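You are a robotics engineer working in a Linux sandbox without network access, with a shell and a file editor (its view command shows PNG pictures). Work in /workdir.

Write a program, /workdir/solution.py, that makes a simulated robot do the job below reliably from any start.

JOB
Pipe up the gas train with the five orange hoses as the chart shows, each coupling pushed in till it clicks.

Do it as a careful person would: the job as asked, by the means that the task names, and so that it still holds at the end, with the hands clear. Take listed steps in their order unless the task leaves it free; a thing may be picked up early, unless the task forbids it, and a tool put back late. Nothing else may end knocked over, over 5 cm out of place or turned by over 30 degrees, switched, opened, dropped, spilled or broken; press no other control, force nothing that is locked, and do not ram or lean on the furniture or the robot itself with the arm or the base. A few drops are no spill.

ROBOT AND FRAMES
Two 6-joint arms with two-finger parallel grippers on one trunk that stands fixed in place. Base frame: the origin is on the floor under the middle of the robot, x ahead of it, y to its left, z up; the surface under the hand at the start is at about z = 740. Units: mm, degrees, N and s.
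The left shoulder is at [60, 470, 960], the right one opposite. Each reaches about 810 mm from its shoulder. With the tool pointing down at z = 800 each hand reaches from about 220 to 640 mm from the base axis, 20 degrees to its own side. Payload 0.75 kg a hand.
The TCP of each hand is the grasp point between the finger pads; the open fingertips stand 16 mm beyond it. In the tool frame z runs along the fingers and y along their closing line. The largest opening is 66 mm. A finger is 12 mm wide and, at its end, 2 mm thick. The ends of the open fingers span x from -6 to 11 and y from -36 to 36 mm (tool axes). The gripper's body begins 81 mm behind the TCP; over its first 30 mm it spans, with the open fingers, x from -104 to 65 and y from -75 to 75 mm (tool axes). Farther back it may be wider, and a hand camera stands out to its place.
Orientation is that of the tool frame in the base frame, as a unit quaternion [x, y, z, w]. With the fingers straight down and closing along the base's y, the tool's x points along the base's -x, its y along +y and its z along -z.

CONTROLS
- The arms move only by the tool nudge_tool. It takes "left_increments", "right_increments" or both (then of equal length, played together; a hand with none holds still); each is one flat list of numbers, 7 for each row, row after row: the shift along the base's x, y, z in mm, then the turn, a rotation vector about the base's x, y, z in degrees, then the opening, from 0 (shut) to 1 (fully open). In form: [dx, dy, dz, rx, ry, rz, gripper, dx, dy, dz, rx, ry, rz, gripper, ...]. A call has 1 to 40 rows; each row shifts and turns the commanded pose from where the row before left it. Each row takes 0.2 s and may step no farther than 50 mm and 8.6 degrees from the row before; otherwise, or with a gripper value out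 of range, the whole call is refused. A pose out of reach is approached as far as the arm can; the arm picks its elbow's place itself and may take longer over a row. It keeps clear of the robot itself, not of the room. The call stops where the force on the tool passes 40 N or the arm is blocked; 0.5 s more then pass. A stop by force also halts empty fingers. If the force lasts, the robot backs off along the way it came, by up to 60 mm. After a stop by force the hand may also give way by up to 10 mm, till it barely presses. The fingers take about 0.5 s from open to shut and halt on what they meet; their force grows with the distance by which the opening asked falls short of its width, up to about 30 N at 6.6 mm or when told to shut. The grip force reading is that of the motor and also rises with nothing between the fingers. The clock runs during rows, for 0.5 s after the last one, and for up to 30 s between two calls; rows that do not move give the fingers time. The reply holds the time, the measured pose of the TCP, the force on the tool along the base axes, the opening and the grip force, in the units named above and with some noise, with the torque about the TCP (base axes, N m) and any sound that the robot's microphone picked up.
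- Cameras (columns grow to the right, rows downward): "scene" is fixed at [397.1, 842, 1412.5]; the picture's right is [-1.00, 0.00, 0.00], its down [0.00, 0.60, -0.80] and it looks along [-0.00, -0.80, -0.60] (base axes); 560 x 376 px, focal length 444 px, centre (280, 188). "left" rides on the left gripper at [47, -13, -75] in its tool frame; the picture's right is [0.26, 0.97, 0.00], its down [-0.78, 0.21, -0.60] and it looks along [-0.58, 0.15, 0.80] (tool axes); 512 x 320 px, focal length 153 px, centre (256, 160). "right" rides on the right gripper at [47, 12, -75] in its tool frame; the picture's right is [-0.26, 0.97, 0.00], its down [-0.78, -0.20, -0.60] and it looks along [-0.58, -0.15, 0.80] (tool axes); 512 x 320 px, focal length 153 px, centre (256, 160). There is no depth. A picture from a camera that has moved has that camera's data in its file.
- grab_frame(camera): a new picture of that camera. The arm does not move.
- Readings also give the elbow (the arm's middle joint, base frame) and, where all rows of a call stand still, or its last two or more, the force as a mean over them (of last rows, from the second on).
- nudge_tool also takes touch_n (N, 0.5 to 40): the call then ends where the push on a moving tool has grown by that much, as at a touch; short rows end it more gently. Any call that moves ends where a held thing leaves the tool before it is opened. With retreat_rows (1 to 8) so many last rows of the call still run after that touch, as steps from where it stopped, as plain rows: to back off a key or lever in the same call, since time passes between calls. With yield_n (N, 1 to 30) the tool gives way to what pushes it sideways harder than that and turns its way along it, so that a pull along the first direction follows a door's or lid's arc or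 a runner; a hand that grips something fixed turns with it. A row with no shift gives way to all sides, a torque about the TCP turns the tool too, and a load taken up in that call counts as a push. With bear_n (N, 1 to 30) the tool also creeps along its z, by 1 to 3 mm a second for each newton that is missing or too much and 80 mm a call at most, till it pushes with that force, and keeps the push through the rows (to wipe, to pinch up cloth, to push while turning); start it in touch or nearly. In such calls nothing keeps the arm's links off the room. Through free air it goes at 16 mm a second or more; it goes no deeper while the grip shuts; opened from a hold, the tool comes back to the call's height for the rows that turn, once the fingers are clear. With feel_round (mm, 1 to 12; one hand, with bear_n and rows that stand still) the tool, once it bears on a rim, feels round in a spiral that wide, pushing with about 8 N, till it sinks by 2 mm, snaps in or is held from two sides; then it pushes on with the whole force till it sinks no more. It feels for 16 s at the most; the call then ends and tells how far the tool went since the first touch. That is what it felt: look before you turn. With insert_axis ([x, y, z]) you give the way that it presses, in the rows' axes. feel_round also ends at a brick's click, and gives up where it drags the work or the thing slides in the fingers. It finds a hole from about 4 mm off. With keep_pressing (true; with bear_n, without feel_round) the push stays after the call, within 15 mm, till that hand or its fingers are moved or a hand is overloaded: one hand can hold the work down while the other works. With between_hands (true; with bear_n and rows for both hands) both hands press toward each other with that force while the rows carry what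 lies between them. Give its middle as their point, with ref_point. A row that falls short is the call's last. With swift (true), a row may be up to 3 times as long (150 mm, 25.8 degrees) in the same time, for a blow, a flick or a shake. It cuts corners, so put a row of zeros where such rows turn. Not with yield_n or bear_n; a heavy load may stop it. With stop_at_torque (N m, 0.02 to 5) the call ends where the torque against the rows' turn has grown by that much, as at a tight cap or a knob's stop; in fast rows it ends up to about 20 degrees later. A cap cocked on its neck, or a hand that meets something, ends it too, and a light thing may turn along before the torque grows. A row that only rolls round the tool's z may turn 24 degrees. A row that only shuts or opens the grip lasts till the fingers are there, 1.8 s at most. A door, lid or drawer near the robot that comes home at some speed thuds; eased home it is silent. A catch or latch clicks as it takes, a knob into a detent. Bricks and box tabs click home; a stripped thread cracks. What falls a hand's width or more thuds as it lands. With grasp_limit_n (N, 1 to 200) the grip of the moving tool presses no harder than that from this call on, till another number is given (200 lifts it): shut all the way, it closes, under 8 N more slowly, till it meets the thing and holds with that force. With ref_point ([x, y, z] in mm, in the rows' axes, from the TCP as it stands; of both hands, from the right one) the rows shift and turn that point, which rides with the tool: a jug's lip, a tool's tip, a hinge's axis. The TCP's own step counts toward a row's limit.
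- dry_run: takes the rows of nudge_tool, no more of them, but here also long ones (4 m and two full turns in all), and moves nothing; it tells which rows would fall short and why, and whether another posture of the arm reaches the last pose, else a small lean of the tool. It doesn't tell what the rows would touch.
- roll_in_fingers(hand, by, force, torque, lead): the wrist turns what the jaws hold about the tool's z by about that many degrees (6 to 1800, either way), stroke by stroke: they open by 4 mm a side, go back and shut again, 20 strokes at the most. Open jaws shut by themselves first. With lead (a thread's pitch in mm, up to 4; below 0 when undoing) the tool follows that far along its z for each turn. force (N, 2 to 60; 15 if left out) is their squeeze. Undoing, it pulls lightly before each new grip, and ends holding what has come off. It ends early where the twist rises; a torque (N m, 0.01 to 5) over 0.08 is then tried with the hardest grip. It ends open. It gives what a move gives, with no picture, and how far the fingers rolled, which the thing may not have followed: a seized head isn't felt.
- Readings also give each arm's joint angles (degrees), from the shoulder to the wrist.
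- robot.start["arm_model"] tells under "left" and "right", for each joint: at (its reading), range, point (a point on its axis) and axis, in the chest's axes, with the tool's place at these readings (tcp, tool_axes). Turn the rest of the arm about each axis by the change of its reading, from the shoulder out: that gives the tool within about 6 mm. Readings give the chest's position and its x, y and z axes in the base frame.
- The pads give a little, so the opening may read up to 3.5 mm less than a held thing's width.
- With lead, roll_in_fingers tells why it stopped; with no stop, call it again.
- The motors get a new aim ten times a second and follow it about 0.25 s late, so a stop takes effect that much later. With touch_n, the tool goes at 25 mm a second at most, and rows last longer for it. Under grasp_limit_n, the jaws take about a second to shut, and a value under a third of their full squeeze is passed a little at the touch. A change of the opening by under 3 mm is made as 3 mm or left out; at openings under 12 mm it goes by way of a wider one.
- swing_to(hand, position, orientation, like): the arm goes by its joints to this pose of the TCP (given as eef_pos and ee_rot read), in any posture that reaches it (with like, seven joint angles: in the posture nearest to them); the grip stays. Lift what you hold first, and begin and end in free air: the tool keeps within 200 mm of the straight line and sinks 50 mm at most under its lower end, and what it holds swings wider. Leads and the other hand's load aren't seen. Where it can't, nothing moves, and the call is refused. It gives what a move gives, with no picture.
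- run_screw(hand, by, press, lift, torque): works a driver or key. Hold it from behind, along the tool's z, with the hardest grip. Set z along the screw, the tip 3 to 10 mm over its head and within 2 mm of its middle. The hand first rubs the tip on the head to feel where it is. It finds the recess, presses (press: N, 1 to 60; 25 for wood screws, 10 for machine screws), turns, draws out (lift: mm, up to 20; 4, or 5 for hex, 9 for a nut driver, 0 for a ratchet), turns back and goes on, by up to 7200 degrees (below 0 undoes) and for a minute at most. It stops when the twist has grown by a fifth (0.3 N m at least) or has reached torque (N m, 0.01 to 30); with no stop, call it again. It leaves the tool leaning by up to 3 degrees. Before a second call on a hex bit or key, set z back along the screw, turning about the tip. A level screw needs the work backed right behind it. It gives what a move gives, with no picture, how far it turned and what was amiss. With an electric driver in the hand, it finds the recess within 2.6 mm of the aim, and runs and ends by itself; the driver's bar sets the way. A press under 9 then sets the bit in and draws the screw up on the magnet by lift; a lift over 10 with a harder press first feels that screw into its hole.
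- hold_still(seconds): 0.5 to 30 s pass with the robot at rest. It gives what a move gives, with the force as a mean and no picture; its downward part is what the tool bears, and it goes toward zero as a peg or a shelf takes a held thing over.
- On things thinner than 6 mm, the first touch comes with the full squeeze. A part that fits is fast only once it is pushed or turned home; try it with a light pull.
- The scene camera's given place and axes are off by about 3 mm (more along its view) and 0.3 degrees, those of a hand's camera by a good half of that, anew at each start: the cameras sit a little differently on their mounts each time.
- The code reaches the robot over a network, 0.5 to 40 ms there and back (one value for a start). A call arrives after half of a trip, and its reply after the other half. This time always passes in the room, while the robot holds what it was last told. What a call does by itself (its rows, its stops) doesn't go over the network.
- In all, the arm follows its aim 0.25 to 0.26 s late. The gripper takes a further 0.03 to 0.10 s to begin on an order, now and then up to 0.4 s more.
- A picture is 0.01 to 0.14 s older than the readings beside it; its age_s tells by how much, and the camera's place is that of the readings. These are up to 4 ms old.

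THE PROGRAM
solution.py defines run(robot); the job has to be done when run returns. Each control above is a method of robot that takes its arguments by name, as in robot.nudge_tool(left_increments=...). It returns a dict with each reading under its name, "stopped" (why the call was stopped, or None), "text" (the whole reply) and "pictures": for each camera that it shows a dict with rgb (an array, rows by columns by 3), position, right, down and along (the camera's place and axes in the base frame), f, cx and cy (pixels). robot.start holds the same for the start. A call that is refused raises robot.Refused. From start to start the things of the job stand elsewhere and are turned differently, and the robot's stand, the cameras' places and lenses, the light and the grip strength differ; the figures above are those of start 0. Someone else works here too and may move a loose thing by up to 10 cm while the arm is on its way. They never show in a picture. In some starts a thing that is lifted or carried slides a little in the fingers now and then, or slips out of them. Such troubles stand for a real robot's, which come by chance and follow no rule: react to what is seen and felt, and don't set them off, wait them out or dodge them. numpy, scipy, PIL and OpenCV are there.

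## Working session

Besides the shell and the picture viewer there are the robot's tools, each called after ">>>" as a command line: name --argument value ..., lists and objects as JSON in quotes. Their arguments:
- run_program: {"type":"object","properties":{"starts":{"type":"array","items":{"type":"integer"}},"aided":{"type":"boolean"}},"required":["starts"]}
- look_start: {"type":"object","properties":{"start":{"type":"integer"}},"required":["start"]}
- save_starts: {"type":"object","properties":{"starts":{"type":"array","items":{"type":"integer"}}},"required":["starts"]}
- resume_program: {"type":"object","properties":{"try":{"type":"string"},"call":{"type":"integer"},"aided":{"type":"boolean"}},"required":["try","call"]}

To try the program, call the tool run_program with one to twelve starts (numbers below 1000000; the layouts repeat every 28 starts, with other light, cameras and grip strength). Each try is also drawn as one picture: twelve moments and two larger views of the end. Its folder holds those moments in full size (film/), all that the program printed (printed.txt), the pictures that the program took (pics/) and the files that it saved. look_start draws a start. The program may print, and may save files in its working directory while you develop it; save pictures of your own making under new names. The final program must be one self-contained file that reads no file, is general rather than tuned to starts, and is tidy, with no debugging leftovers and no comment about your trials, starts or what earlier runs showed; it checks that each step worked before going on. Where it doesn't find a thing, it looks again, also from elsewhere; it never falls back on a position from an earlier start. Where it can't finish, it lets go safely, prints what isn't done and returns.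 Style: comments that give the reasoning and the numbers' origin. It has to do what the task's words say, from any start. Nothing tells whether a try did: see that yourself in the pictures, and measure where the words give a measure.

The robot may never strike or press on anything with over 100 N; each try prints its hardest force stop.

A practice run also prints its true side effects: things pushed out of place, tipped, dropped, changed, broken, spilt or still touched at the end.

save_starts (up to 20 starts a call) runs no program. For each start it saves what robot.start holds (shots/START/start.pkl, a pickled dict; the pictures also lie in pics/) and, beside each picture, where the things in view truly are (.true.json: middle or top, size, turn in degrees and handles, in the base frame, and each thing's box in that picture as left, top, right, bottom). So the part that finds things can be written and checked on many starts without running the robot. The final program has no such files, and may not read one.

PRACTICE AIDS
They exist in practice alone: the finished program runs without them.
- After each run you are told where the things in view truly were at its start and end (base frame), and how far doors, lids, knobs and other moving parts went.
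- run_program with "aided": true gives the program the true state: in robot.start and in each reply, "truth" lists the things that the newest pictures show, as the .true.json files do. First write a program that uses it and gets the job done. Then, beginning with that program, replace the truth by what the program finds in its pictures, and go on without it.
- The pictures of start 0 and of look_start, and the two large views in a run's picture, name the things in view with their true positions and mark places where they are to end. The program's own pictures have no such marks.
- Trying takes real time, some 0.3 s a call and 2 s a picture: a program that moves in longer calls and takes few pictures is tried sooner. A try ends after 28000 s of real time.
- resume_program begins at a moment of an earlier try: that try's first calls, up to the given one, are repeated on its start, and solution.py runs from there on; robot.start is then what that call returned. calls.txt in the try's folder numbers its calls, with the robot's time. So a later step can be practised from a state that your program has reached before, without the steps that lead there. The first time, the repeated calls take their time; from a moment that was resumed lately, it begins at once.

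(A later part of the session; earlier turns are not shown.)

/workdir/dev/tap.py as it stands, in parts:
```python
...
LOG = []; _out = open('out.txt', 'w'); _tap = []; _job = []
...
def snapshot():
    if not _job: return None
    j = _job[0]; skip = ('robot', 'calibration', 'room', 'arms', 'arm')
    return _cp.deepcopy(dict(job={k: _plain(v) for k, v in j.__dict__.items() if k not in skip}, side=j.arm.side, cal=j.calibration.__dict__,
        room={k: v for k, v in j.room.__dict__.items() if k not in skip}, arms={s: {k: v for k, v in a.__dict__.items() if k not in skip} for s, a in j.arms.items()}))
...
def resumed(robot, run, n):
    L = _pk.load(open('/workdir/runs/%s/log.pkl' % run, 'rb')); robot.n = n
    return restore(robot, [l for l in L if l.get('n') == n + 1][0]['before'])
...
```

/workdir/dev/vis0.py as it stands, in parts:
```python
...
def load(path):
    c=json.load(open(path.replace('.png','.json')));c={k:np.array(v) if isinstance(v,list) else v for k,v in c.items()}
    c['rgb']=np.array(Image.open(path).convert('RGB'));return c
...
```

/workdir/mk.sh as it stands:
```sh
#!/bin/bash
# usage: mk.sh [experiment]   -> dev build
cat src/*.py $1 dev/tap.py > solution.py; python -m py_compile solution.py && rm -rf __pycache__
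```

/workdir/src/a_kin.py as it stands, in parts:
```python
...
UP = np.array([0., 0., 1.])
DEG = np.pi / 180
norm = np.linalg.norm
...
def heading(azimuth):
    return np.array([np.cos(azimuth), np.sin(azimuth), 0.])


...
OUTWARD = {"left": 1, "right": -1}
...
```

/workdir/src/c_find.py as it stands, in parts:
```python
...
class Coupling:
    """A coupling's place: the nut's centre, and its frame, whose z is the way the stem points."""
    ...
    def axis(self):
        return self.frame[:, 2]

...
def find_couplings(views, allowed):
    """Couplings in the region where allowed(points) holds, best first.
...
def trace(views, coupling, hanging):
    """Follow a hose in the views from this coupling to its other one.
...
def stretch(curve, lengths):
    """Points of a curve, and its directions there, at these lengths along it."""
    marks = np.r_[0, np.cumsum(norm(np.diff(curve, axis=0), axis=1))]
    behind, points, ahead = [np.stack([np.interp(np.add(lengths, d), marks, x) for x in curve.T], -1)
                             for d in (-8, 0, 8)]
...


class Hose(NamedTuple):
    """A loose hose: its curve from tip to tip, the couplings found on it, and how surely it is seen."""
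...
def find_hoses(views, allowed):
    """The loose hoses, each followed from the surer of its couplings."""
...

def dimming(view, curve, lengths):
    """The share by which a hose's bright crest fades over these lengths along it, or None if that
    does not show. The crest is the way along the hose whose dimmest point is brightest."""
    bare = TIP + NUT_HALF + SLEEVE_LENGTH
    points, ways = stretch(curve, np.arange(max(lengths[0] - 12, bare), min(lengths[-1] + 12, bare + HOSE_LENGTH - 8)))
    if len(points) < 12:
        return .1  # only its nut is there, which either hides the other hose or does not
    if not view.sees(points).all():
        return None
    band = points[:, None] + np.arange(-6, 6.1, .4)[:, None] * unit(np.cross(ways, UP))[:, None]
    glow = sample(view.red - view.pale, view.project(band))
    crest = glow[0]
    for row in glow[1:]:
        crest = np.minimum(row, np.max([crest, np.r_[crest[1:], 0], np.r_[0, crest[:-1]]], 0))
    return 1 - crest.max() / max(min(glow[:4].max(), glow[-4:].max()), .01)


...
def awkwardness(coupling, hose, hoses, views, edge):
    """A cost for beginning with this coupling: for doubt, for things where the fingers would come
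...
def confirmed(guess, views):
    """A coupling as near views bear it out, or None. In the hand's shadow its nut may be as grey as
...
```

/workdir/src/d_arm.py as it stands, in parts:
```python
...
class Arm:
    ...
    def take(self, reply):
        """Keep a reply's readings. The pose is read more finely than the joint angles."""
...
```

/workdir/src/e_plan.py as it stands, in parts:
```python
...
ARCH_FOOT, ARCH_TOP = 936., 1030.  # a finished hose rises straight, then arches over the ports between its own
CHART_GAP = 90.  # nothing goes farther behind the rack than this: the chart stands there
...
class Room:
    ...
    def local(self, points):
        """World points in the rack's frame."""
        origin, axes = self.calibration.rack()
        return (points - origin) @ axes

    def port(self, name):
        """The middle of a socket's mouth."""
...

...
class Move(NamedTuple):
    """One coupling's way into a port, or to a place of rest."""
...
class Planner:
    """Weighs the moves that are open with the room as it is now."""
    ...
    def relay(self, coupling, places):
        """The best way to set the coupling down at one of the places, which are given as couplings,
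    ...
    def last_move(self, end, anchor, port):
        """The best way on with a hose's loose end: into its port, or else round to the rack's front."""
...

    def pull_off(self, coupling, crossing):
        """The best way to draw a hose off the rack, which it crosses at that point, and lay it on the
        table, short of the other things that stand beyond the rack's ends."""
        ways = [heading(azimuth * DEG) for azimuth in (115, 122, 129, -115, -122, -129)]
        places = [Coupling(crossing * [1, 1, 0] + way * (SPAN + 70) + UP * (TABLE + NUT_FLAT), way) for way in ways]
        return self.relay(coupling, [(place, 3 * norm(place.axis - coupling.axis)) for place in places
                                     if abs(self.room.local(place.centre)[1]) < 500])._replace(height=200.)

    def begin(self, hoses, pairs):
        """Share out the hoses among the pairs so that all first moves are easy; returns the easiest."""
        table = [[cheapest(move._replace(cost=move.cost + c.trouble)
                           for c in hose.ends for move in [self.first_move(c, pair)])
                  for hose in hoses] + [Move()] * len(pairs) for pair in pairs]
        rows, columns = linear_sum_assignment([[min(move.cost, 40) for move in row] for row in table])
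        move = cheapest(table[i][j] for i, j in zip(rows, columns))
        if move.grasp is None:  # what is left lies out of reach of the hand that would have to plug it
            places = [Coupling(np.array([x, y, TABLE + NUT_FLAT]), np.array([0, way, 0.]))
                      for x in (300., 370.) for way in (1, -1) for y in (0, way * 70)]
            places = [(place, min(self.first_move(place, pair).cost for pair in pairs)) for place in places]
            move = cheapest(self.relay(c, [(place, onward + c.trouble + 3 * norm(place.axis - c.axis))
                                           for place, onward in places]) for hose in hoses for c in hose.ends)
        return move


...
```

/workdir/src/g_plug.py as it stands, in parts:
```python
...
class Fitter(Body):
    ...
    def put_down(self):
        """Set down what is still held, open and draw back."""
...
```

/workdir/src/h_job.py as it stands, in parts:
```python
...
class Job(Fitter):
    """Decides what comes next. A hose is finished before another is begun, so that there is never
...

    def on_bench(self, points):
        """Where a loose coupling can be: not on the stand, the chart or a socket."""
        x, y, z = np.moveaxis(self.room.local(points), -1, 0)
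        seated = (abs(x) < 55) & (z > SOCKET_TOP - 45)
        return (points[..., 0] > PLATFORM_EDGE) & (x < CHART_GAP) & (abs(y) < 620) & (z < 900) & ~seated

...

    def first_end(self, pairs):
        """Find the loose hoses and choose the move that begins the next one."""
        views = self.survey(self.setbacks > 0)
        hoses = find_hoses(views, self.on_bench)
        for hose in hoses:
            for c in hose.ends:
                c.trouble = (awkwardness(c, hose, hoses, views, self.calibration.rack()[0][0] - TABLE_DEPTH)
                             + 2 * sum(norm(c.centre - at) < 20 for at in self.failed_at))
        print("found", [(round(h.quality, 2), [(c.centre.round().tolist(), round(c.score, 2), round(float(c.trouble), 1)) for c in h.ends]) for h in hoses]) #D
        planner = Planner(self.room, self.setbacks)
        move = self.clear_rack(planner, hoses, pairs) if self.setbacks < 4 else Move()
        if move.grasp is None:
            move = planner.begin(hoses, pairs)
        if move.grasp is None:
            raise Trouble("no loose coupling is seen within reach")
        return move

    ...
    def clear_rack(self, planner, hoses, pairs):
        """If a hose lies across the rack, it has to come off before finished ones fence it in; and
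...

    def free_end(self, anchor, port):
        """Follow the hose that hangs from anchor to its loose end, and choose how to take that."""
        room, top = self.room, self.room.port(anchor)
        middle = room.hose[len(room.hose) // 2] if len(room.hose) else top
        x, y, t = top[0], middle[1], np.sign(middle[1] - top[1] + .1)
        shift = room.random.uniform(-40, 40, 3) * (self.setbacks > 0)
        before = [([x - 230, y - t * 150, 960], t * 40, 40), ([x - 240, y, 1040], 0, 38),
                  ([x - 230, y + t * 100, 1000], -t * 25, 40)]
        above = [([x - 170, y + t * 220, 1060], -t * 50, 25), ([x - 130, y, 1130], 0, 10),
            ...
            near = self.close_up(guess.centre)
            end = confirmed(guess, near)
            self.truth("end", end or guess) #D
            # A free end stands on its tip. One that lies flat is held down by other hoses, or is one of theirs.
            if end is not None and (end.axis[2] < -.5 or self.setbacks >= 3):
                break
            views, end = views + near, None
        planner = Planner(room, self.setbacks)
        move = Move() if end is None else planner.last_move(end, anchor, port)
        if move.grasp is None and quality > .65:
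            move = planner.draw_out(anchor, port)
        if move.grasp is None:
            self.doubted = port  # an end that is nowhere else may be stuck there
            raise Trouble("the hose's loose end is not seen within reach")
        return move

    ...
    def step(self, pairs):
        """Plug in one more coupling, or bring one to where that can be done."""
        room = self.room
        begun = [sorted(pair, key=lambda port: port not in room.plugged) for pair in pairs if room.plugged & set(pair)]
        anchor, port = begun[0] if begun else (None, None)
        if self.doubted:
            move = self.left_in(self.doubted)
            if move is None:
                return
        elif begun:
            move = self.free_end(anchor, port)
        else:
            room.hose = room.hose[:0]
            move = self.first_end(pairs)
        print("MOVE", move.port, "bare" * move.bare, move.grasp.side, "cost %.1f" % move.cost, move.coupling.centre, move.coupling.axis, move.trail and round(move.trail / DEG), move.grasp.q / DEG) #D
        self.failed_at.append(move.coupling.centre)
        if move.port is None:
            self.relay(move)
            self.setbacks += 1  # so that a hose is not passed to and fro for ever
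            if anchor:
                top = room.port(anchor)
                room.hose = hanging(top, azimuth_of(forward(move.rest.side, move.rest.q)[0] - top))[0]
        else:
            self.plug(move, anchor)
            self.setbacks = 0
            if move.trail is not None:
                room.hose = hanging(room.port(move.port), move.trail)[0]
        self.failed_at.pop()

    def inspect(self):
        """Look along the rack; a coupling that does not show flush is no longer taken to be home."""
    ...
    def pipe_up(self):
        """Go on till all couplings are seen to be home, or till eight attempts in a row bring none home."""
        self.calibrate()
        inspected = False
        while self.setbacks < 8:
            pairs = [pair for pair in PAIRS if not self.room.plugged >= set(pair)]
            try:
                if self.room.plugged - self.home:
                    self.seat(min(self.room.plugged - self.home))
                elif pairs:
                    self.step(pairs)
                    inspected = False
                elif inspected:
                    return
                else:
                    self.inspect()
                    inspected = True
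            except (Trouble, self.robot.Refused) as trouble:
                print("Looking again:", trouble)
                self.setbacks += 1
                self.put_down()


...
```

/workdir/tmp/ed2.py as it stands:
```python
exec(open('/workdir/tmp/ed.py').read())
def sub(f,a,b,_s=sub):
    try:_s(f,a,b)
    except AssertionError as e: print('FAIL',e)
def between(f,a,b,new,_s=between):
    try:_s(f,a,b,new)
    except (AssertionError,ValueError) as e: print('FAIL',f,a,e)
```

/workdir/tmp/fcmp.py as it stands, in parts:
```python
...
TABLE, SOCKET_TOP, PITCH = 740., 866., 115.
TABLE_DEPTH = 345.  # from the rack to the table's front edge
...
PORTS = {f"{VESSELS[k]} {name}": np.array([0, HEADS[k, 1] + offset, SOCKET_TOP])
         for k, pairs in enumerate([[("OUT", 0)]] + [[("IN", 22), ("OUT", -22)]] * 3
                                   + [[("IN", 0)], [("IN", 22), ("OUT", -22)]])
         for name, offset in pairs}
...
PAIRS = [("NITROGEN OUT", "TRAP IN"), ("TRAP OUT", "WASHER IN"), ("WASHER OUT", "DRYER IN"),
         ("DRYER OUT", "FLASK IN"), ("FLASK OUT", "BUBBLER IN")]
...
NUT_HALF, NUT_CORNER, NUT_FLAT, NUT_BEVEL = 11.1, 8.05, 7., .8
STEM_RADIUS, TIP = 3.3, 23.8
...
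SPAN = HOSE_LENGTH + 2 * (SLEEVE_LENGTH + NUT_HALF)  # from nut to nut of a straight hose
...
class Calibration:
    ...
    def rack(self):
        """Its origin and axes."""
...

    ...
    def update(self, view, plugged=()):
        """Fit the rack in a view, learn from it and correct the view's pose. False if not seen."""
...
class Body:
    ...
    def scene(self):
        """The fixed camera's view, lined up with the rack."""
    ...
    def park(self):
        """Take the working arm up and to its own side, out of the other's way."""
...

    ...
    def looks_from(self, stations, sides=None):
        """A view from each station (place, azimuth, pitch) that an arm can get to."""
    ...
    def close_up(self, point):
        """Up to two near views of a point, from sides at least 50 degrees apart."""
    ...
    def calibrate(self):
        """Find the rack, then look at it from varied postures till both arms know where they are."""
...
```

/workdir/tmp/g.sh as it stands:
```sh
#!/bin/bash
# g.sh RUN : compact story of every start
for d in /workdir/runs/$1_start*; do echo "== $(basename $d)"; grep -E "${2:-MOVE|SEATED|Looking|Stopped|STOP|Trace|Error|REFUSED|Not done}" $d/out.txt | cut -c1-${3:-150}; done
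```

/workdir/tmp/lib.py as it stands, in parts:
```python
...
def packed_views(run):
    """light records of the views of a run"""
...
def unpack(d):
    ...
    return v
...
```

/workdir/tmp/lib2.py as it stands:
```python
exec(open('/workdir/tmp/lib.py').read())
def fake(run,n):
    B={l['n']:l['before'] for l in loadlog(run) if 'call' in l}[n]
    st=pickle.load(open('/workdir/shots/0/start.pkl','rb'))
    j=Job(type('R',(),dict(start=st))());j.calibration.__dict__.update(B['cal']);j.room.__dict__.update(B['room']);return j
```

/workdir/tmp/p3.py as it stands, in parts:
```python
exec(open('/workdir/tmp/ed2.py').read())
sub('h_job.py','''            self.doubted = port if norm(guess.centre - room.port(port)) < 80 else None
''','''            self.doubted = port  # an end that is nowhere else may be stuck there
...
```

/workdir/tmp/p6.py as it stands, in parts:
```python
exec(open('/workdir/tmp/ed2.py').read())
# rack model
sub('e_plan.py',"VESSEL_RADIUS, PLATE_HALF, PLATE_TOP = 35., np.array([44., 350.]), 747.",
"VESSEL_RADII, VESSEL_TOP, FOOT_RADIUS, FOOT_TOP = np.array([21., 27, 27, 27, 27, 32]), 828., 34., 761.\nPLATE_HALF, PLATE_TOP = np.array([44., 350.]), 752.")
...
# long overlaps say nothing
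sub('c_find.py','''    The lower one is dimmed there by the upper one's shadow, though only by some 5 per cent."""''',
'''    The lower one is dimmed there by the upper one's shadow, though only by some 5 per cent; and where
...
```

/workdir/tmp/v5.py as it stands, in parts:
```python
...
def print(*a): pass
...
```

View /workdir/tmp/a.png

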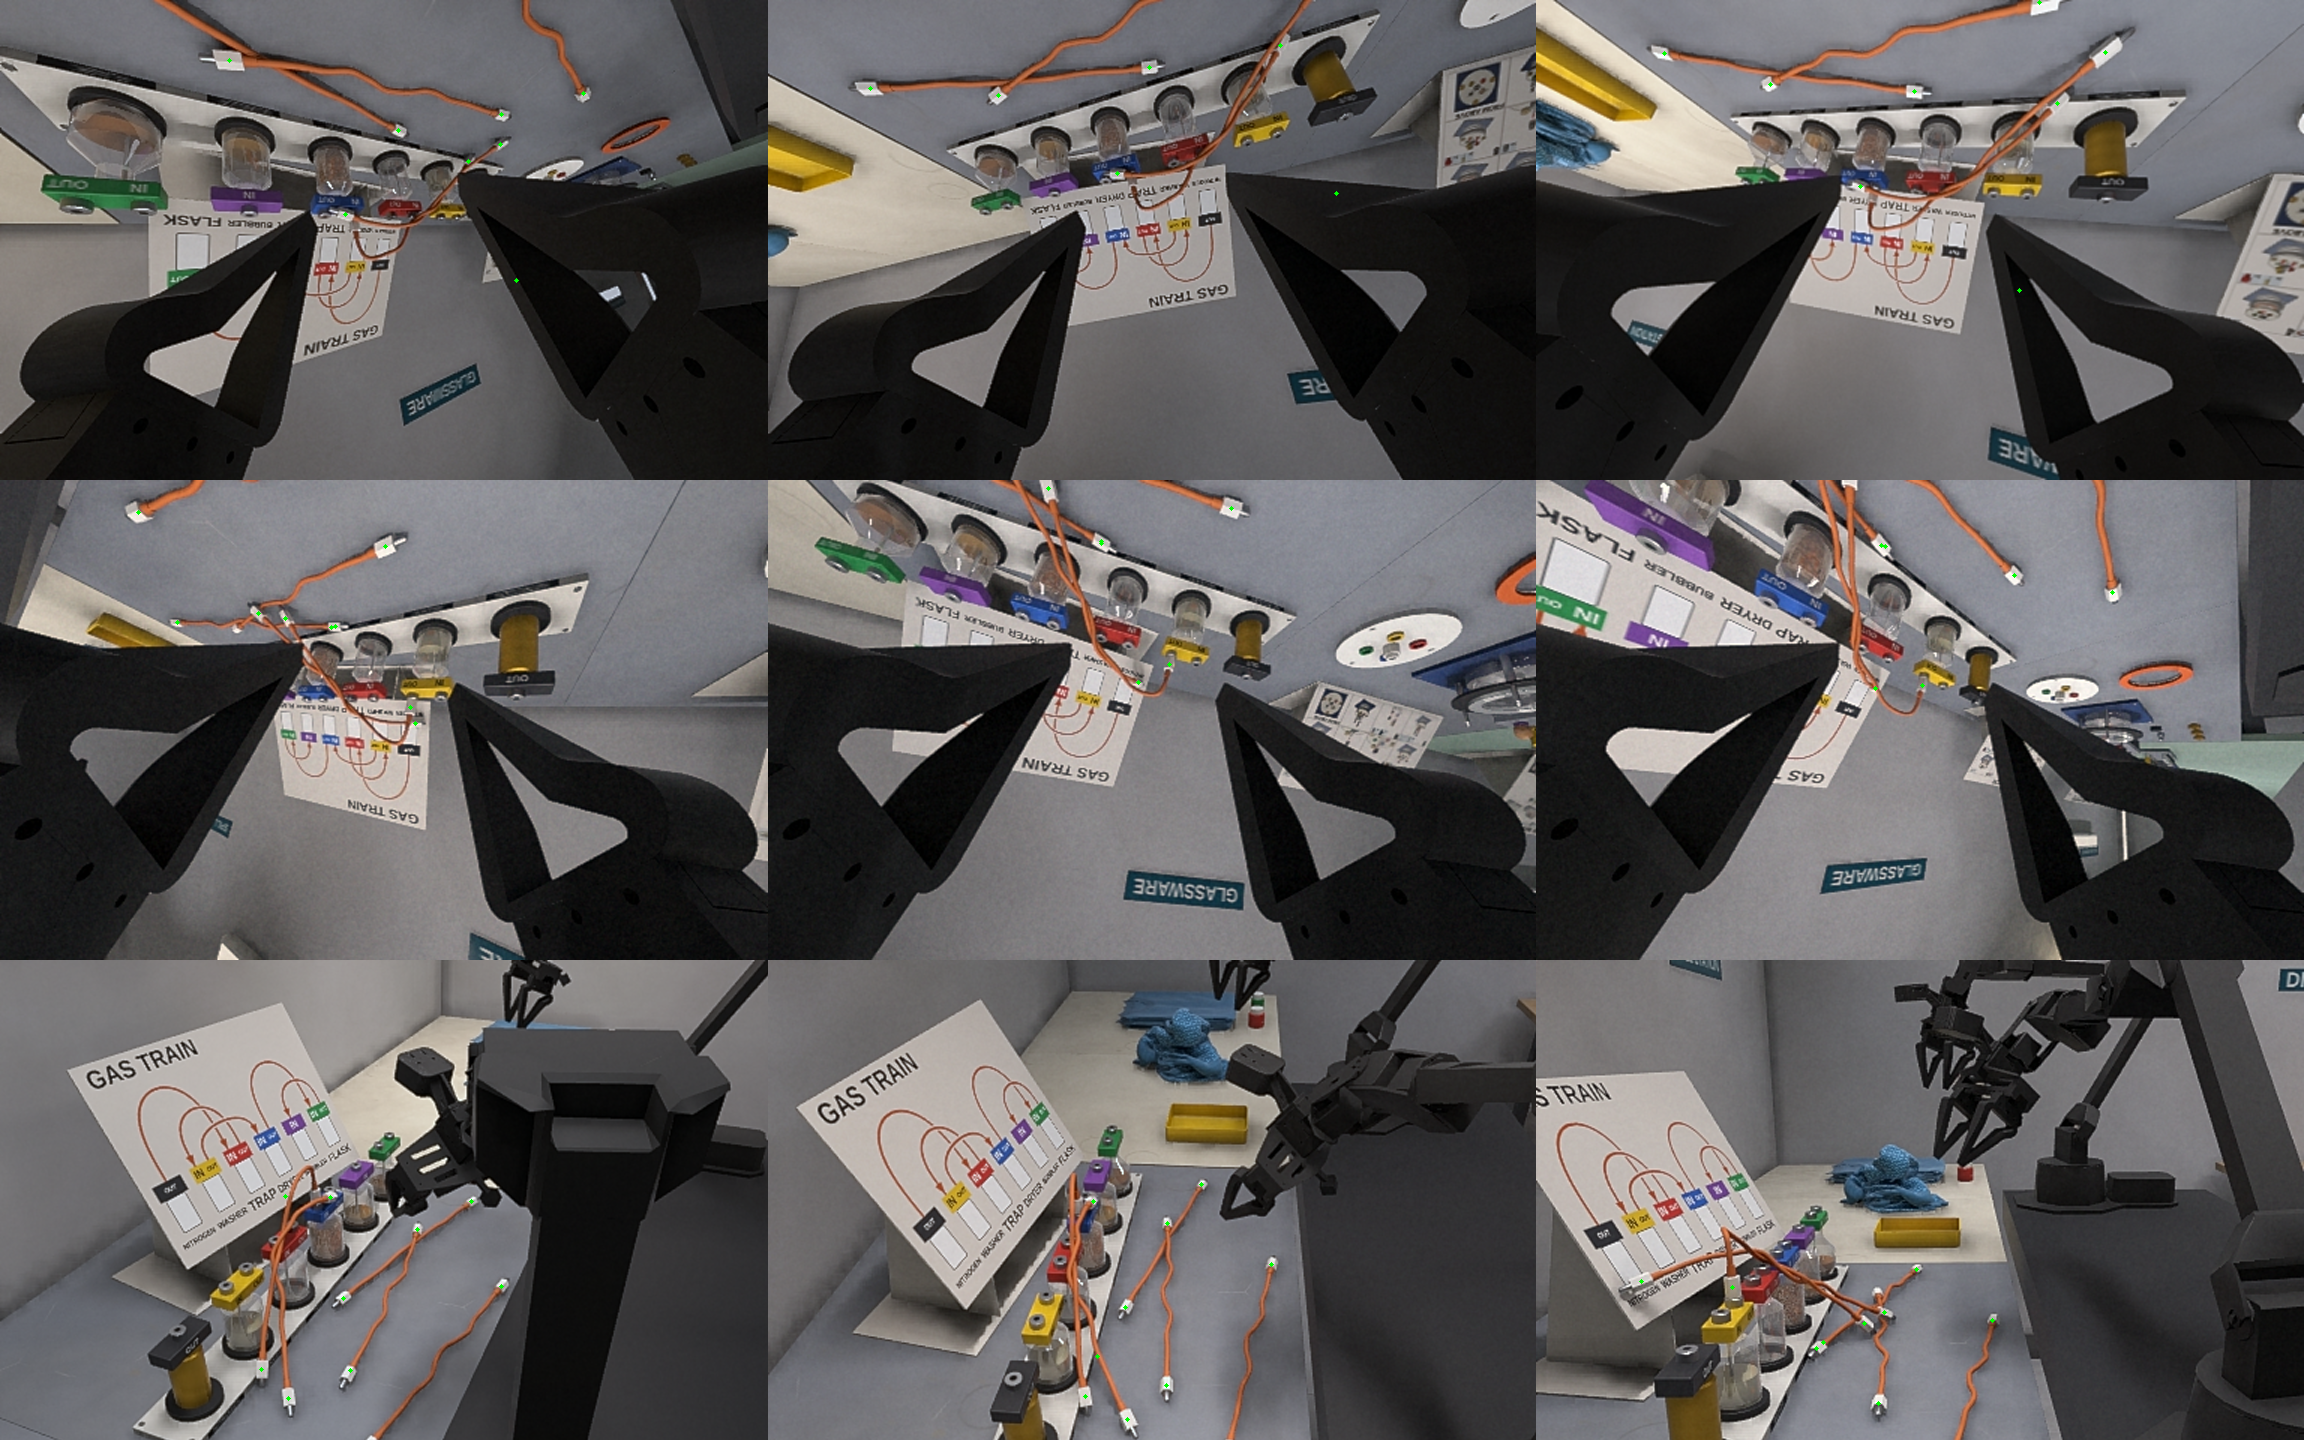

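```bash
cd /workdir && cat > tmp/w4.py <<'E'
exec(open('/workdir/tmp/lib2.py').read())
import re
part=int(sys.argv[1])
runs=[os.path.basename(d) for d in sorted(glob.glob('/workdir/runs/045_start*'))+sorted(glob.glob('/workdir/runs/03[238]_start*'))][part::2]
for run in runs:
    V=packed_views(run);txt=open(f'runs/{run}/out.txt').read()
    for n,k in [(int(m[1]),int(m[3])) for m in re.finditer(r'\[(\d+)\] traced q (\S+) (\d+) \[(.*?)\]',txt)] or [(999,4)]:
        if k>4: continue
        vs=[v for v in V if v['n']<=n][-k:];B=vs[-1]['before']
        j=Job(type('R',(),dict(start=pickle.load(open('/workdir/shots/0/start.pkl','rb'))))());j.calibration.__dict__.update(B['cal']);j.room.__dict__.update(B['room'])
        W=[unpack(v) for v in vs];t=time.time()
        anchor=[p for pair in PAIRS for p in pair if p in j.room.plugged and not j.room.plugged>=set(pair)][0]
        top=j.room.port(anchor);cu,g,q=trace(W,Coupling(top+UP*NUT_HALF,-UP),True)
        def region(p):
            x,y,z=np.moveaxis(j.room.local(p),-1,0);return (x>-TABLE_DEPTH)&(x<CHART_GAP)&(abs(y)<500)&(z<ARCH_TOP-50)
        C=find_couplings(W,region)
        T=np.array([t_['centre'] for v in vs for t_ in v['truth'] or [] if t_['name']=='hose coupling'])
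        out=[]
        for c in C:
            if c.score>.3 and (c.centre[2]>TABLE+12 or abs(c.axis[2])>.15) and norm(c.centre-g.centre)>20 and all(norm(c.centre-j.room.port(p)-UP*NUT_HALF)>14 for p in j.room.plugged):
                curve,o,qq=trace(W,c,True)
                if curve[:,2].max()>TABLE+70 and qq>.65:
                  out.append('| %.2f%s@%s az%.2f q%.2f top%.0f'%(c.score,'TRUE' if len(T) and norm(T-c.centre,axis=1).min()<12 else '',j.room.local(c.centre).round().astype(int).tolist(),c.axis[2],qq,curve[:,2].max()))
        print(run,n,'%.2f'%q,'%.1fs'%(time.time()-t),*out,flush=True)
E
timeout 570 python tmp/w4.py 0 > tmp/o1.txt & timeout 570 python tmp/w4.py 1 > tmp/o2.txt; wait; cat tmp/o1.txt tmp/o2.txt | awk 'NF>4' | cut -c1-250; cat tmp/o1.txt tmp/o2.txt | wc -l
```

```text
045_start10 999 0.98 5.9s | 0.59TRUE@[-105, 242, 752] az-0.44 q0.98 top881 | 0.59TRUE@[-15, -54, 867] az-0.30 q0.98 top882
045_start66 999 0.94 4.3s | 0.32TRUE@[-132, -89, 759] az-0.56 q0.90 top889
032_start19170 544 0.77 4.2s | 0.56@[15, -286, 856] az-0.93 q0.67 top989
033_start30810 403 0.94 3.8s | 0.38@[-51, 157, 974] az-0.72 q0.75 top1022
033_start30817 284 0.85 3.5s | 0.42@[-283, -95, 809] az-0.87 q0.72 top846
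038_start59986 279 0.88 4.3s | 0.51TRUE@[-14, -59, 866] az-0.29 q0.96 top881
038_start69964 507 0.58 4.0s | 0.43@[-13, -322, 885] az-0.44 q0.66 top981
045_start38 999 0.94 4.8s | 0.61TRUE@[-107, 239, 751] az-0.44 q0.98 top882 | 0.50TRUE@[-17, -60, 869] az-0.04 q0.97 top881
032_start11098 309 0.85 5.7s | 0.55TRUE@[-14, -60, 866] az-0.26 q0.96 top879 | 0.52TRUE@[-112, 234, 751] az-0.43 q0.97 top878
032_start14125 486 0.87 4.8s | 0.38@[-47, 231, 906] az-0.95 q0.67 top970
032_start14125 591 0.91 5.3s | 0.33@[-60, -79, 960] az0.01 q0.86 top960
032_start16143 389 0.95 3.7s | 0.53TRUE@[-61, -11, 781] az-0.83 q0.95 top918
032_start16143 512 0.98 5.4s | 0.38@[37, 35, 916] az0.20 q0.73 top980 | 0.32@[-19, 97, 904] az-0.96 q0.86 top998
033_start16143 468 0.98 4.0s | 0.33@[-10, 99, 886] az-0.95 q0.87 top1000
033_start23206 195 0.96 4.0s | 0.81@[-233, 400, 758] az-0.11 q0.70 top907
033_start25224 90 0.97 2.9s | 0.55@[-287, -2, 754] az-0.08 q0.69 top902
033_start27242 96 0.87 3.9s | 0.46TRUE@[-130, 9, 759] az-0.75 q0.79 top865
033_start30806 298 0.97 4.1s | 0.35@[-60, 226, 954] az-0.67 q0.76 top1002
033_start30806 503 0.83 4.5s | 0.34@[3, 279, 861] az-0.33 q0.69 top982
033_start30815 240 0.81 4.7s | 0.56TRUE@[-95, 185, 750] az-0.16 q0.94 top859
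033_start30815 342 0.83 4.9s | 0.58TRUE@[-94, 185, 749] az-0.18 q0.90 top811
038_start64975 413 0.89 4.0s | 0.32@[-26, 216, 972] az-0.84 q0.72 top1003
146
```

```bash
cd /workdir && cat > tmp/p7.py <<'E'
exec(open('/workdir/tmp/ed2.py').read())
sub('c_find.py','''def dimming(view, curve, lengths):''','''def find_strays(views, allowed, known):
    """Hoses that have got up onto the rack or onto other hoses, less the ends at the known places.
    Labels on the chart may pass for couplings in the air, but lead to no hose that the views agree on."""
    def new(c):
        return all(norm(c.centre - place) > 17 for place in known)

    hoses = []
    for c in filter(new, find_couplings(views, allowed)):
        if c.score > .3 and (c.centre[2] > TABLE + 12 or abs(c.axis[2]) > .15):
            curve, other, quality = trace(views, c, hanging=True)
            if quality > .65: print("   stray?", c.centre, "%.2f q %.2f top %.0f" % (c.score, quality, curve[:, 2].max()), other.centre) #D
            if quality > .82 and curve[:, 2].max() > TABLE + 70:
                hoses.append(Hose(curve, list(filter(new, (c, other))), quality))
    return hoses


def dimming(view, curve, lengths):''')
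between('e_plan.py','    def pull_off(self','    def begin(self','''    def pull_off(self, coupling, crossing):
        """The best way to draw a hose off what it crosses at that point, and lay it on the table, short
        of the edge and of the other things beyond the rack's ends. A long pull also undoes a twist."""
        places = []
        for length, cost in ((SPAN + 170, 0), (SPAN + 120, 1.5), (SPAN + 70, 3)):
            for way in (heading(azimuth * DEG) for azimuth in (115, 122, 129, -115, -122, -129)):
                place = Coupling(crossing * [1, 1, 0] + way * length + UP * (TABLE + NUT_FLAT), way)
                x, y, _ = self.room.local(place.centre)
                if abs(y) < 500 and x > 35 - TABLE_DEPTH:
                    places.append((place, cost + 3 * norm(way - coupling.axis)))
        return self.relay(coupling, places)._replace(height=200.)

''')
sub('h_job.py','''        move = self.clear_rack(planner, hoses, pairs) if self.setbacks < 4 else Move()
        if move.grasp is None:
''','''        move = self.clear_rack(planner, hoses, pairs) if self.setbacks < 6 else Move()
        flat = [stretch(hose.curve, SPAN / 2 + TIP)[0] for hose in hoses if hose.quality > .75]
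        count = sum(all(norm(middle - other) > 25 for other in flat[:k]) for k, middle in enumerate(flat))
        if move.grasp is None and count < len(pairs):
            move = self.take_down(self.along_rack(240, 1030, 40, (230, 0, -230)) + [self.scene()])
        if move.grasp is None:
''')
sub('h_job.py','''    def first_end(self, pairs):''','''    def along_rack(self, distance, height, pitch, places):
        """Views of the rack's front from these places along it, starting at the working arm's end."""
        origin, axes = self.calibration.rack()
        return self.looks_from([(origin + axes @ [-distance, y, height], -np.sign(origin[1] + y) * 10, pitch)
                                for y in np.array(places) * OUTWARD[self.arm.side]])

    def first_end(self, pairs):''')
sub('h_job.py','''        origin, axes = self.calibration.rack()
        views = self.looks_from([(origin + axes @ [-150, y, 915], -np.sign(origin[1] + y) * 10, 60)
                                 for y in np.array([260, 130, 0, -130, -260]) * OUTWARD[self.arm.side]])
''','''        views = self.along_rack(150, 915, 60, (260, 130, 0, -130, -260))
''')
sub('h_job.py','''    def free_end(self, anchor, port):''','''    def take_down(self, views, own=()):
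        """The move that pulls a stray hose down to the table, if the views show one: it was dropped, or
        came up with another. Left there, it would be wound in. own holds the end that is no stray's."""
        def about_rack(points):
            x, y, z = np.moveaxis(self.room.local(points), -1, 0)
            return (-TABLE_DEPTH < x) & (x < CHART_GAP + 40) & (abs(y) < 500) & (z < ARCH_TOP - 50)

        known = [self.room.port(port) + UP * NUT_HALF for port in self.room.plugged] + [c.centre for c in own]
        planner = Planner(self.room, self.setbacks)
        options = [(planner.pull_off(c, perch).cost + 2 * (c.centre[2] > TABLE + 50) + self.bad_luck(c), c, perch)
                   for hose in find_strays(views, about_rack, known) if self.setbacks < 8
                   for c in hose.ends for perch in [hose.curve[hose.curve[:, 2].argmax()]]]
        for cost, guess, perch in sorted(options, key=lambda option: option[0])[:3]:
            c = confirmed(guess, self.close_up(guess.centre)) if cost < np.inf else None
            print("take down", cost, guess.centre, perch, c and c.centre) #D
            if c is not None:
                return planner.pull_off(c, perch)
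        return Move()

    def free_end(self, anchor, port):''')
sub('h_job.py','''                c.trouble = (awkwardness(c, hose, hoses, views, self.calibration.rack()[0][0] - TABLE_DEPTH)
                             + 2 * sum(norm(c.centre - at) < 20 for at in self.failed_at))
''','''                c.trouble = awkwardness(c, hose, hoses, views, edge) + self.bad_luck(c)
''')
sub('h_job.py','''        hoses = find_hoses(views, self.on_bench)
''','''        hoses, edge = find_hoses(views, self.on_bench), self.calibration.rack()[0][0] - TABLE_DEPTH
''')
sub('h_job.py','''    def on_bench(self, points):''','''    def bad_luck(self, coupling):
        """A cost for each move that has gone wrong with a coupling just there."""
        return 2 * sum(norm(coupling.centre - at) < 20 for at in self.failed_at)

    def on_bench(self, points):''')
sub('h_job.py','''        move = Move() if end is None else planner.last_move(end, anchor, port)
''','''        move = Move() if end is None else self.take_down(views[:4], [end])
        if move.grasp is None and end is not None:
            move = planner.last_move(end, anchor, port)
''')
sub('h_job.py','or till eight attempts in a row','or till twelve attempts in a row')
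sub('h_job.py','while self.setbacks < 8:','while self.setbacks < 12:')
sub('h_job.py','''                self.setbacks += 1
                self.put_down()
''','''                self.setbacks += 1
                self.put_down()
        self.inspect()  # so that what is reported as not done is complete
''')
E
python tmp/p7.py; cat > dev/e44.py <<'E'

def run(robot):
    for name, n in (('045_start10', 80), ('045_start38', 92), ('045_start66', 75)):
        L = [l for l in _pk.load(open('/workdir/runs/%s/log.pkl' % name, 'rb')) if l.get('n') == n][0]['r']
        if norm(np.array(L['left_eef_pos']) - robot.start['left_eef_pos']) + norm(np.array(L['right_eef_pos']) - robot.start['right_eef_pos']) < 1: break
    job = resumed(robot, name, n)
    job.calibrate = lambda: None
    real = job.step
    def step(pairs):
        if len(job.home) >= 4: raise KeyboardInterrupt
        real(pairs)
    job.step = step
    try: job.pipe_up()
    except KeyboardInterrupt: pass
    job.park(); job.scene()
E
./mk.sh dev/e44.py
```

```text
(no output)
```

>>> resume_program --try "045_start10" --call 80 --aided true

```text
start 10: the program crashed; ended at 439 s after 221 calls; force stops 0; side effects: none; picture: runs/046_start10/film.png
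truly, at the start (base frame, mm): gas hose middle [251.0, 101.0, 744.0]; hose coupling middle [278.0, 281.0, 747.0], turned -9.0 degrees; hose coupling middle [221.0, -78.0, 747.0], turned 171.0 degrees; gas hose middle [374.0, 5.0, 745.0]; hose coupling middle [356.0, 186.0, 747.0], turned 4.0 degrees; hose coupling middle [397.0, -175.0, 751.0], turned -171.0 degrees; gas hose middle [411.0, 30.0, 751.0]; hose coupling middle [438.0, 209.0, 748.0], turned -14.0 degrees; hose coupling middle [372.0, -146.0, 748.0], turned 176.0 degrees; gas hose middle [387.0, -135.0, 747.0]; hose coupling middle [429.0, 41.0, 748.0], turned -16.0 degrees; hose coupling middle [339.0, -310.0, 747.0], turned 163.0 degrees; gas hose middle [408.0, 73.0, 746.0]; hose coupling middle [391.0, 252.0, 748.0], turned 9.0 degrees; hose coupling middle [407.0, -108.0, 748.0], turned -179.0 degrees; hose chart middle [678.0, -73.0, 913.0], turned -99.0 degrees
truly, at the end (base frame, mm): gas hose middle [504.0, 122.0, 969.0]; hose coupling middle [505.0, 205.0, 877.0], turned 49.0 degrees; hose coupling middle [504.0, 45.0, 877.0], turned 57.0 degrees; gas hose middle [374.0, 4.0, 745.0]; hose coupling middle [353.0, 184.0, 747.0], turned 5.0 degrees; hose coupling middle [401.0, -176.0, 752.0], turned -167.0 degrees; gas hose middle [513.0, 73.0, 962.0]; hose coupling middle [505.0, 161.0, 877.0], turned -1.0 degrees; gas hose middle [393.0, -137.0, 748.0]; hose coupling middle [435.0, 40.0, 747.0], turned -11.0 degrees; hose coupling middle [347.0, -312.0, 747.0], turned 165.0 degrees; gas hose middle [326.0, 299.0, 744.0]; hose coupling middle [229.0, 452.0, 747.0], turned 33.0 degrees; hose coupling middle [417.0, 142.0, 747.0], turned -150.0 degrees; yellow tray middle [350.0, -555.0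, 757.0], turned -90.0 degrees; sealing ring middle [285.0, 570.0, 746.0], turned -90.0 degrees
Traceback (most recent call last):
  File "solution.py", line 2248, in run
    _pk.dump(LOG, open('log.pkl', 'wb')); _bi.print('real %.0f s, %d calls' % (_tm.time() - t, tap.n))
    ~~~~~~~~^^^^^^^^^^^^^^^^^^^^^^^^^^^^
AttributeError: Can't get local object 'run.<locals>.<lambda>'
```

>>> resume_program --try "045_start66" --call 75 --aided true

```text
start 66: the program crashed; ended at 459 s after 257 calls; force stops 0; side effects: none; picture: runs/047_start66/film.png
truly, at the start (base frame, mm): gas hose middle [251.0, 101.0, 744.0]; hose coupling middle [278.0, 281.0, 747.0], turned -9.0 degrees; hose coupling middle [221.0, -78.0, 747.0], turned 171.0 degrees; gas hose middle [374.0, 5.0, 745.0]; hose coupling middle [356.0, 186.0, 747.0], turned 4.0 degrees; hose coupling middle [397.0, -175.0, 751.0], turned -171.0 degrees; gas hose middle [411.0, 30.0, 751.0]; hose coupling middle [438.0, 209.0, 748.0], turned -14.0 degrees; hose coupling middle [372.0, -146.0, 748.0], turned 176.0 degrees; gas hose middle [387.0, -135.0, 747.0]; hose coupling middle [429.0, 41.0, 748.0], turned -16.0 degrees; hose coupling middle [339.0, -310.0, 747.0], turned 163.0 degrees; gas hose middle [408.0, 73.0, 746.0]; hose coupling middle [391.0, 252.0, 748.0], turned 9.0 degrees; hose coupling middle [407.0, -108.0, 748.0], turned -179.0 degrees; hose chart middle [678.0, -73.0, 913.0], turned -99.0 degrees
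truly, at the end (base frame, mm): gas hose middle [505.0, 191.0, 960.0]; hose coupling middle [505.0, 297.0, 877.0], turned 52.0 degrees; hose coupling middle [505.0, 90.0, 877.0], turned 3.0 degrees; gas hose middle [372.0, -14.0, 745.0]; hose coupling middle [356.0, 167.0, 747.0], turned 4.0 degrees; hose coupling middle [396.0, -193.0, 748.0], turned -169.0 degrees; gas hose middle [360.0, -224.0, 750.0]; hose coupling middle [448.0, -65.0, 748.0], turned 160.0 degrees; hose coupling middle [272.0, -382.0, 747.0], turned -31.0 degrees; gas hose middle [393.0, -152.0, 748.0]; hose coupling middle [440.0, 24.0, 747.0], turned 168.0 degrees; hose coupling middle [343.0, -327.0, 747.0], turned -18.0 degrees; gas hose middle [521.0, 65.0, 961.0]; hose coupling middle [505.0, 161.0, 877.0], turned 78.0 degrees; hose coupling middle [505.0, -25.0, 877.0], turned 130.0 degrees; sealing ring middle [285.0, 570.0, 746.0], turned -90.0 degrees
Traceback (most recent call last):
  File "solution.py", line 2248, in run
    _pk.dump(LOG, open('log.pkl', 'wb')); _bi.print('real %.0f s, %d calls' % (_tm.time() - t, tap.n))
    ~~~~~~~~^^^^^^^^^^^^^^^^^^^^^^^^^^^^
AttributeError: Can't get local object 'run.<locals>.<lambda>'
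```

```bash
cd /workdir && for r in 046 047; do tmp/g.sh $r "MOVE|SEATED|Looking|Stopped|STOP|Trace|Error|REFUSED|stray|take down|traced|play|Letting" 170; done
```

```text
== 046_start10
[89] traced q 0.97 4 [476.6 216.3 759.9] [ 0.3  0.7 -0.6] dist 249 az 97
[105] traced q 0.82 9 [476.5 214.1 755.7] [ 0.5  0.3 -0.8] dist 247 az 97
[112]    stray? [ 400.8 -179.5  754. ] 0.67 q 0.96 top 760 [355.7 178.3 751.4]
[112]    stray? [406.3 248.1 751.7] 0.59 q 0.98 top 879 [484.5 -47.4 872.3]
[112]    stray? [493.  -48.5 867.1] 0.57 q 0.98 top 882 [406.3 248.3 751.9]
[116] take down 3.8233220127523033 [406.3 248.3 751.9] [500.8  39.8 882.5] [405.9 247.7 752.5]
[116] MOVE None  left cost 3.8 [405.9 247.7 752.5] [-0.5  0.8 -0.4] None [-37.1  34.6 101.6  11.2  47.1   7.6]
[146] traced q 0.96 4 [462.7 206.2 758.6] [-0.3  0.6 -0.8] dist 241 az 101
[153]    stray? [ 400.8 -178.9  753.9] 0.77 q 0.81 top 854 [323.7  41.2 857.1]
[153]    stray? [238.1 440.  753. ] 0.42 q 0.73 top 755 [421.3 137.5 749.1]
[153] MOVE WASHER OUT  left cost 2.9 [461.2 206.  759.8] [-0.3  0.6 -0.8] None [-43.1  33.6 117.4 -70.1 -24.5  73.6]
[180] SEATED WASHER OUT True -0.2 0
[199]    stray? [ 400.6 -178.6  753.8] 0.68 q 0.88 top 794 [394.4 -77.  760.7]
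[199] MOVE WASHER IN  left cost 3.5 [284.1 279.9 746.9] [ 0.2  1.  -0.1] -138 [-53.4  27.8 120.7  22.5  51.   29. ]
[236] SEATED WASHER IN True 0.2 0
[246] traced q 0.95 4 [387.1  41.5 762.7] [-0.2 -0.3 -0.9] dist 201 az -128
[250]    stray? [238.4 434.5 757.7] 0.57 q 0.89 top 759 [421.6 137.1 748.9]
[250] MOVE TRAP OUT  right cost 0.5 [387.1  41.7 762.7] [-0.2 -0.3 -0.9] None [ 66.5  50.4  77.4 -58.5  34.   78.4]
[284]    play 0.7
[299] SEATED TRAP OUT True 0.2 0
== 047_start66
[82] traced q 0.94 4 [400.8 -42.1 759. ] [-0.5 -0.4 -0.7] dist 227 az -119
[89]    stray? [377.5 -84.5 757.2] 0.35 q 0.91 top 889 [623.4 111.  870. ]
[93] take down 3.110369225384619 [377.5 -84.5 757.2] [557.9  74.9 888.8] [376.6 -89.5 755.5]
[93] MOVE None  right cost 3.4 [376.6 -89.5 755.5] [-0.8 -0.5 -0.4] None [50.9 47.7 73.7 -2.7 62.9 21.6]
[118] traced q 0.79 4 [456.1 -43.  758.7] [-0.6 -0.3 -0.7] dist 205 az -106
[125] MOVE DRYER IN  right cost 3.7 [457.1 -42.5 758.5] [-0.5 -0.3 -0.8] None [ 59.3  49.5  84.  -72.   39.3  94.2]
[169]    play 1.2
[188] SEATED DRYER IN True -0.2 0
[205] MOVE NITROGEN OUT  left cost 3.7 [284.8 278.7 746.7] [ 0.2  1.  -0.1] -138 [-54.2  29.  119.3  23.4  53.1  28. ]
[242]    play 0.1
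[261] SEATED NITROGEN OUT True 0.2 0
[270] traced q 0.94 4 [351.  163.7 763.1] [-0.3 -0.2 -0.9] dist 206 az -142
[274] MOVE TRAP IN  left cost 0.6 [352.  163.3 762.4] [-0.3 -0.2 -0.9] None [ -62.5   32.4  114.5 -116.6  -42.1   42.6]
[307]    play 1.2
[328] SEATED TRAP IN True -0.3 0
```

```bash
cd /workdir && sed -i "s/for k, v in j.__dict__.items() if k not in skip}, side/for k, v in j.__dict__.items() if k not in skip and not callable(v)}, side/" dev/tap.py && cat > dev/e45.py <<'E'

def run(robot):
    start = robot.start; robot.start = _pk.load(open('/workdir/shots/0/start.pkl', 'rb'))
    job = Job(robot); robot.start = start
    r = robot.hold_still(seconds=.5)
    for a in job.arms.values(): a.take(r); a.aim = a.read.copy()
    job.calibrate(); job.calibrate = lambda: None
    T = np.array([t['centre'] for l in LOG for t in (l.get('r', {}).get('truth') or []) if t['name'] == 'hose coupling'])
    job.room.plugged = {p for p in PORTS if norm(T - job.room.port(p) - UP * NUT_HALF, axis=1).min() < 9}
    job.home = set(job.room.plugged); job.latched = set(job.home); before = len(job.home)
    print('plugged', sorted(job.home))
    real = job.step
    def step(pairs):
        if len(job.home) >= before + 2 and len(job.home) % 2 == 0: raise KeyboardInterrupt
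        real(pairs)
    job.step = step
    try: job.pipe_up()
    except KeyboardInterrupt: pass
    job.park(); job.scene()
    _bi.print('not done', [p for p in PORTS if p not in job.home])
E
./mk.sh dev/e45.py
```

```text
(no output)
```

>>> resume_program --try "037_start69964" --call 125 --aided true

```text
start 69964: the program ran to its end; ended at 407 s after 158 calls; force stops 0; side effects: none; picture: runs/048_start69964/film.png
truly, at the start (base frame, mm): gas hose middle [296.0, 197.0, 744.0]; hose coupling middle [303.0, 378.0, 747.0], turned -2.0 degrees; hose coupling middle [287.0, 16.0, 747.0], turned 178.0 degrees; gas hose middle [350.0, -87.0, 750.0]; hose coupling middle [275.0, 79.0, 752.0], turned 25.0 degrees; hose coupling middle [421.0, -254.0, 748.0], turned -157.0 degrees; gas hose middle [486.0, 29.0, 744.0]; hose coupling middle [475.0, 210.0, 747.0], turned 3.0 degrees; hose coupling middle [493.0, -152.0, 747.0], turned -178.0 degrees; gas hose middle [382.0, -152.0, 744.0]; hose coupling middle [393.0, 29.0, 747.0], turned -2.0 degrees; hose coupling middle [363.0, -333.0, 747.0], turned 175.0 degrees; gas hose middle [348.0, 52.0, 744.0]; hose coupling middle [408.0, 224.0, 747.0], turned -18.0 degrees; hose coupling middle [286.0, -118.0, 747.0], turned 163.0 degrees; hose chart middle [745.0, 37.0, 913.0], turned -86.0 degrees
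truly, at the end (base frame, mm): gas hose middle [296.0, 197.0, 744.0]; hose coupling middle [303.0, 378.0, 747.0], turned -2.0 degrees; hose coupling middle [287.0, 16.0, 747.0], turned 177.0 degrees; gas hose middle [350.0, -87.0, 750.0]; hose coupling middle [276.0, 79.0, 752.0], turned 26.0 degrees; hose coupling middle [419.0, -255.0, 747.0], turned -160.0 degrees; gas hose middle [561.0, 72.0, 964.0]; hose coupling middle [554.0, 161.0, 877.0], turned 114.0 degrees; hose coupling middle [555.0, -25.0, 877.0], turned -170.0 degrees; gas hose middle [381.0, -152.0, 744.0]; hose coupling middle [392.0, 29.0, 747.0], turned -3.0 degrees; hose coupling middle [363.0, -333.0, 747.0], turned 175.0 degrees; gas hose middle [348.0, 52.0, 744.0]; hose coupling middle [408.0, 224.0, 747.0], turned -18.0 degrees; hose coupling middle [286.0, -118.0, 747.0], turned 163.0 degrees; yellow tray middle [400.0, -555.0, 757.0], turned -90.0 degrees
not done ['NITROGEN OUT', 'WASHER IN', 'TRAP IN', 'TRAP OUT', 'DRYER OUT', 'BUBBLER IN', 'FLASK IN', 'FLASK OUT']
real 253 s, 158 calls
```

>>> resume_program --try "037_start69964" --call 663 --aided true

```text
start 69964: the program ran to its end; ended at 968 s after 20 calls; force stops 0; side effects: none; picture: runs/049_start69964/film.png
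truly, at the start (base frame, mm): gas hose middle [296.0, 197.0, 744.0]; hose coupling middle [303.0, 378.0, 747.0], turned -2.0 degrees; hose coupling middle [287.0, 16.0, 747.0], turned 178.0 degrees; gas hose middle [350.0, -87.0, 750.0]; hose coupling middle [275.0, 79.0, 752.0], turned 25.0 degrees; hose coupling middle [421.0, -254.0, 748.0], turned -157.0 degrees; gas hose middle [486.0, 29.0, 744.0]; hose coupling middle [475.0, 210.0, 747.0], turned 3.0 degrees; hose coupling middle [493.0, -152.0, 747.0], turned -178.0 degrees; gas hose middle [382.0, -152.0, 744.0]; hose coupling middle [393.0, 29.0, 747.0], turned -2.0 degrees; hose coupling middle [363.0, -333.0, 747.0], turned 175.0 degrees; gas hose middle [348.0, 52.0, 744.0]; hose coupling middle [408.0, 224.0, 747.0], turned -18.0 degrees; hose coupling middle [286.0, -118.0, 747.0], turned 163.0 degrees; hose chart middle [745.0, 37.0, 913.0], turned -86.0 degrees
truly, at the end (base frame, mm): gas hose middle [553.0, 198.0, 960.0]; hose coupling middle [555.0, 90.0, 877.0], turned 119.0 degrees; hose coupling middle [555.0, 297.0, 877.0], turned 138.0 degrees; gas hose middle [552.0, -164.0, 964.0]; hose coupling middle [555.0, -69.0, 877.0], turned -20.0 degrees; hose coupling middle [555.0, -256.0, 877.0], turned 108.0 degrees; gas hose middle [555.0, 79.0, 908.0]; hose coupling middle [522.0, 171.0, 785.0], turned 94.0 degrees; hose coupling middle [555.0, -26.0, 877.0], turned 69.0 degrees; gas hose middle [558.0, -229.0, 971.0]; hose coupling middle [555.0, -162.0, 877.0], turned 160.0 degrees; hose coupling middle [555.0, -300.0, 877.0], turned 129.0 degrees; gas hose middle [548.0, 127.0, 968.0]; hose coupling middle [555.0, 205.0, 877.0], turned 161.0 degrees; hose coupling middle [554.0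, 46.0, 877.0], turned 127.0 degrees; sealing ring middle [335.0, 571.0, 746.0], turned -90.0 degrees
ry: _run(tap)
         ~~~~^^^^^
  File "solution.py", line 2178, in run
    job.calibrate(); job.calibrate = lambda: None
    ~~~~~~~~~~~~~^^
  File "solution.py", line 1618, in calibrate
    raise Trouble("the rack does not show as expected")
<run_path>.Trouble: the rack does not show as expected

real 24 s, 20 calls
```

>>> resume_program --try "037_start57996" --call 552 --aided true

```text
start 57996: the program ran to its end; ended at 1553 s after 500 calls; force stops 8, the hardest at 53 N; side effects: none; picture: runs/050_start57996/film.png
truly, at the start (base frame, mm): gas hose middle [320.0, -60.0, 744.0]; hose coupling middle [334.0, 121.0, 747.0], turned -4.0 degrees; hose coupling middle [302.0, -241.0, 747.0], turned 174.0 degrees; gas hose middle [385.0, -101.0, 748.0]; hose coupling middle [481.0, 52.0, 755.0], turned -36.0 degrees; hose coupling middle [311.0, -265.0, 747.0], turned 164.0 degrees; gas hose middle [490.0, -9.0, 755.0]; hose coupling middle [363.0, 120.0, 747.0], turned 43.0 degrees; hose coupling middle [617.0, -136.0, 751.0], turned -134.0 degrees; gas hose middle [359.0, -203.0, 748.0]; hose coupling middle [273.0, -44.0, 748.0], turned 30.0 degrees; hose coupling middle [434.0, -368.0, 747.0], turned -156.0 degrees; gas hose middle [462.0, 79.0, 744.0]; hose coupling middle [483.0, 260.0, 747.0], turned -7.0 degrees; hose coupling middle [439.0, -101.0, 747.0], turned 173.0 degrees; hose chart middle [780.0, 22.0, 913.0], turned -82.0 degrees
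truly, at the end (base frame, mm): gas hose middle [546.0, -249.0, 958.0]; hose coupling middle [555.0, -355.0, 877.0], turned 92.0 degrees; hose coupling middle [556.0, -170.0, 877.0], turned 103.0 degrees; gas hose middle [407.0, 242.0, 749.0]; hose coupling middle [355.0, 406.0, 748.0], turned 55.0 degrees; hose coupling middle [377.0, 72.0, 748.0], turned -37.0 degrees; gas hose middle [562.0, 21.0, 968.0]; hose coupling middle [556.0, 104.0, 877.0], turned 57.0 degrees; hose coupling middle [555.0, -55.0, 877.0], turned 64.0 degrees; gas hose middle [544.0, -330.0, 969.0]; hose coupling middle [554.0, -263.0, 877.0], turned -27.0 degrees; hose coupling middle [555.0, -400.0, 877.0], turned -89.0 degrees; gas hose middle [555.0, 96.0, 960.0]; hose coupling middle [555.0, 198.0, 877.0], turned 122.0 degrees; hose coupling middle [555.0, -10.0, 877.0], turned 120.0 degrees; sealing ring middle [334.0, 475.0, 746.0], turned -92.0 degrees
not done ['WASHER IN', 'WASHER OUT', 'TRAP IN', 'TRAP OUT', 'DRYER IN', 'DRYER OUT', 'BUBBLER IN', 'FLASK IN', 'FLASK OUT']
real 781 s, 500 calls
```

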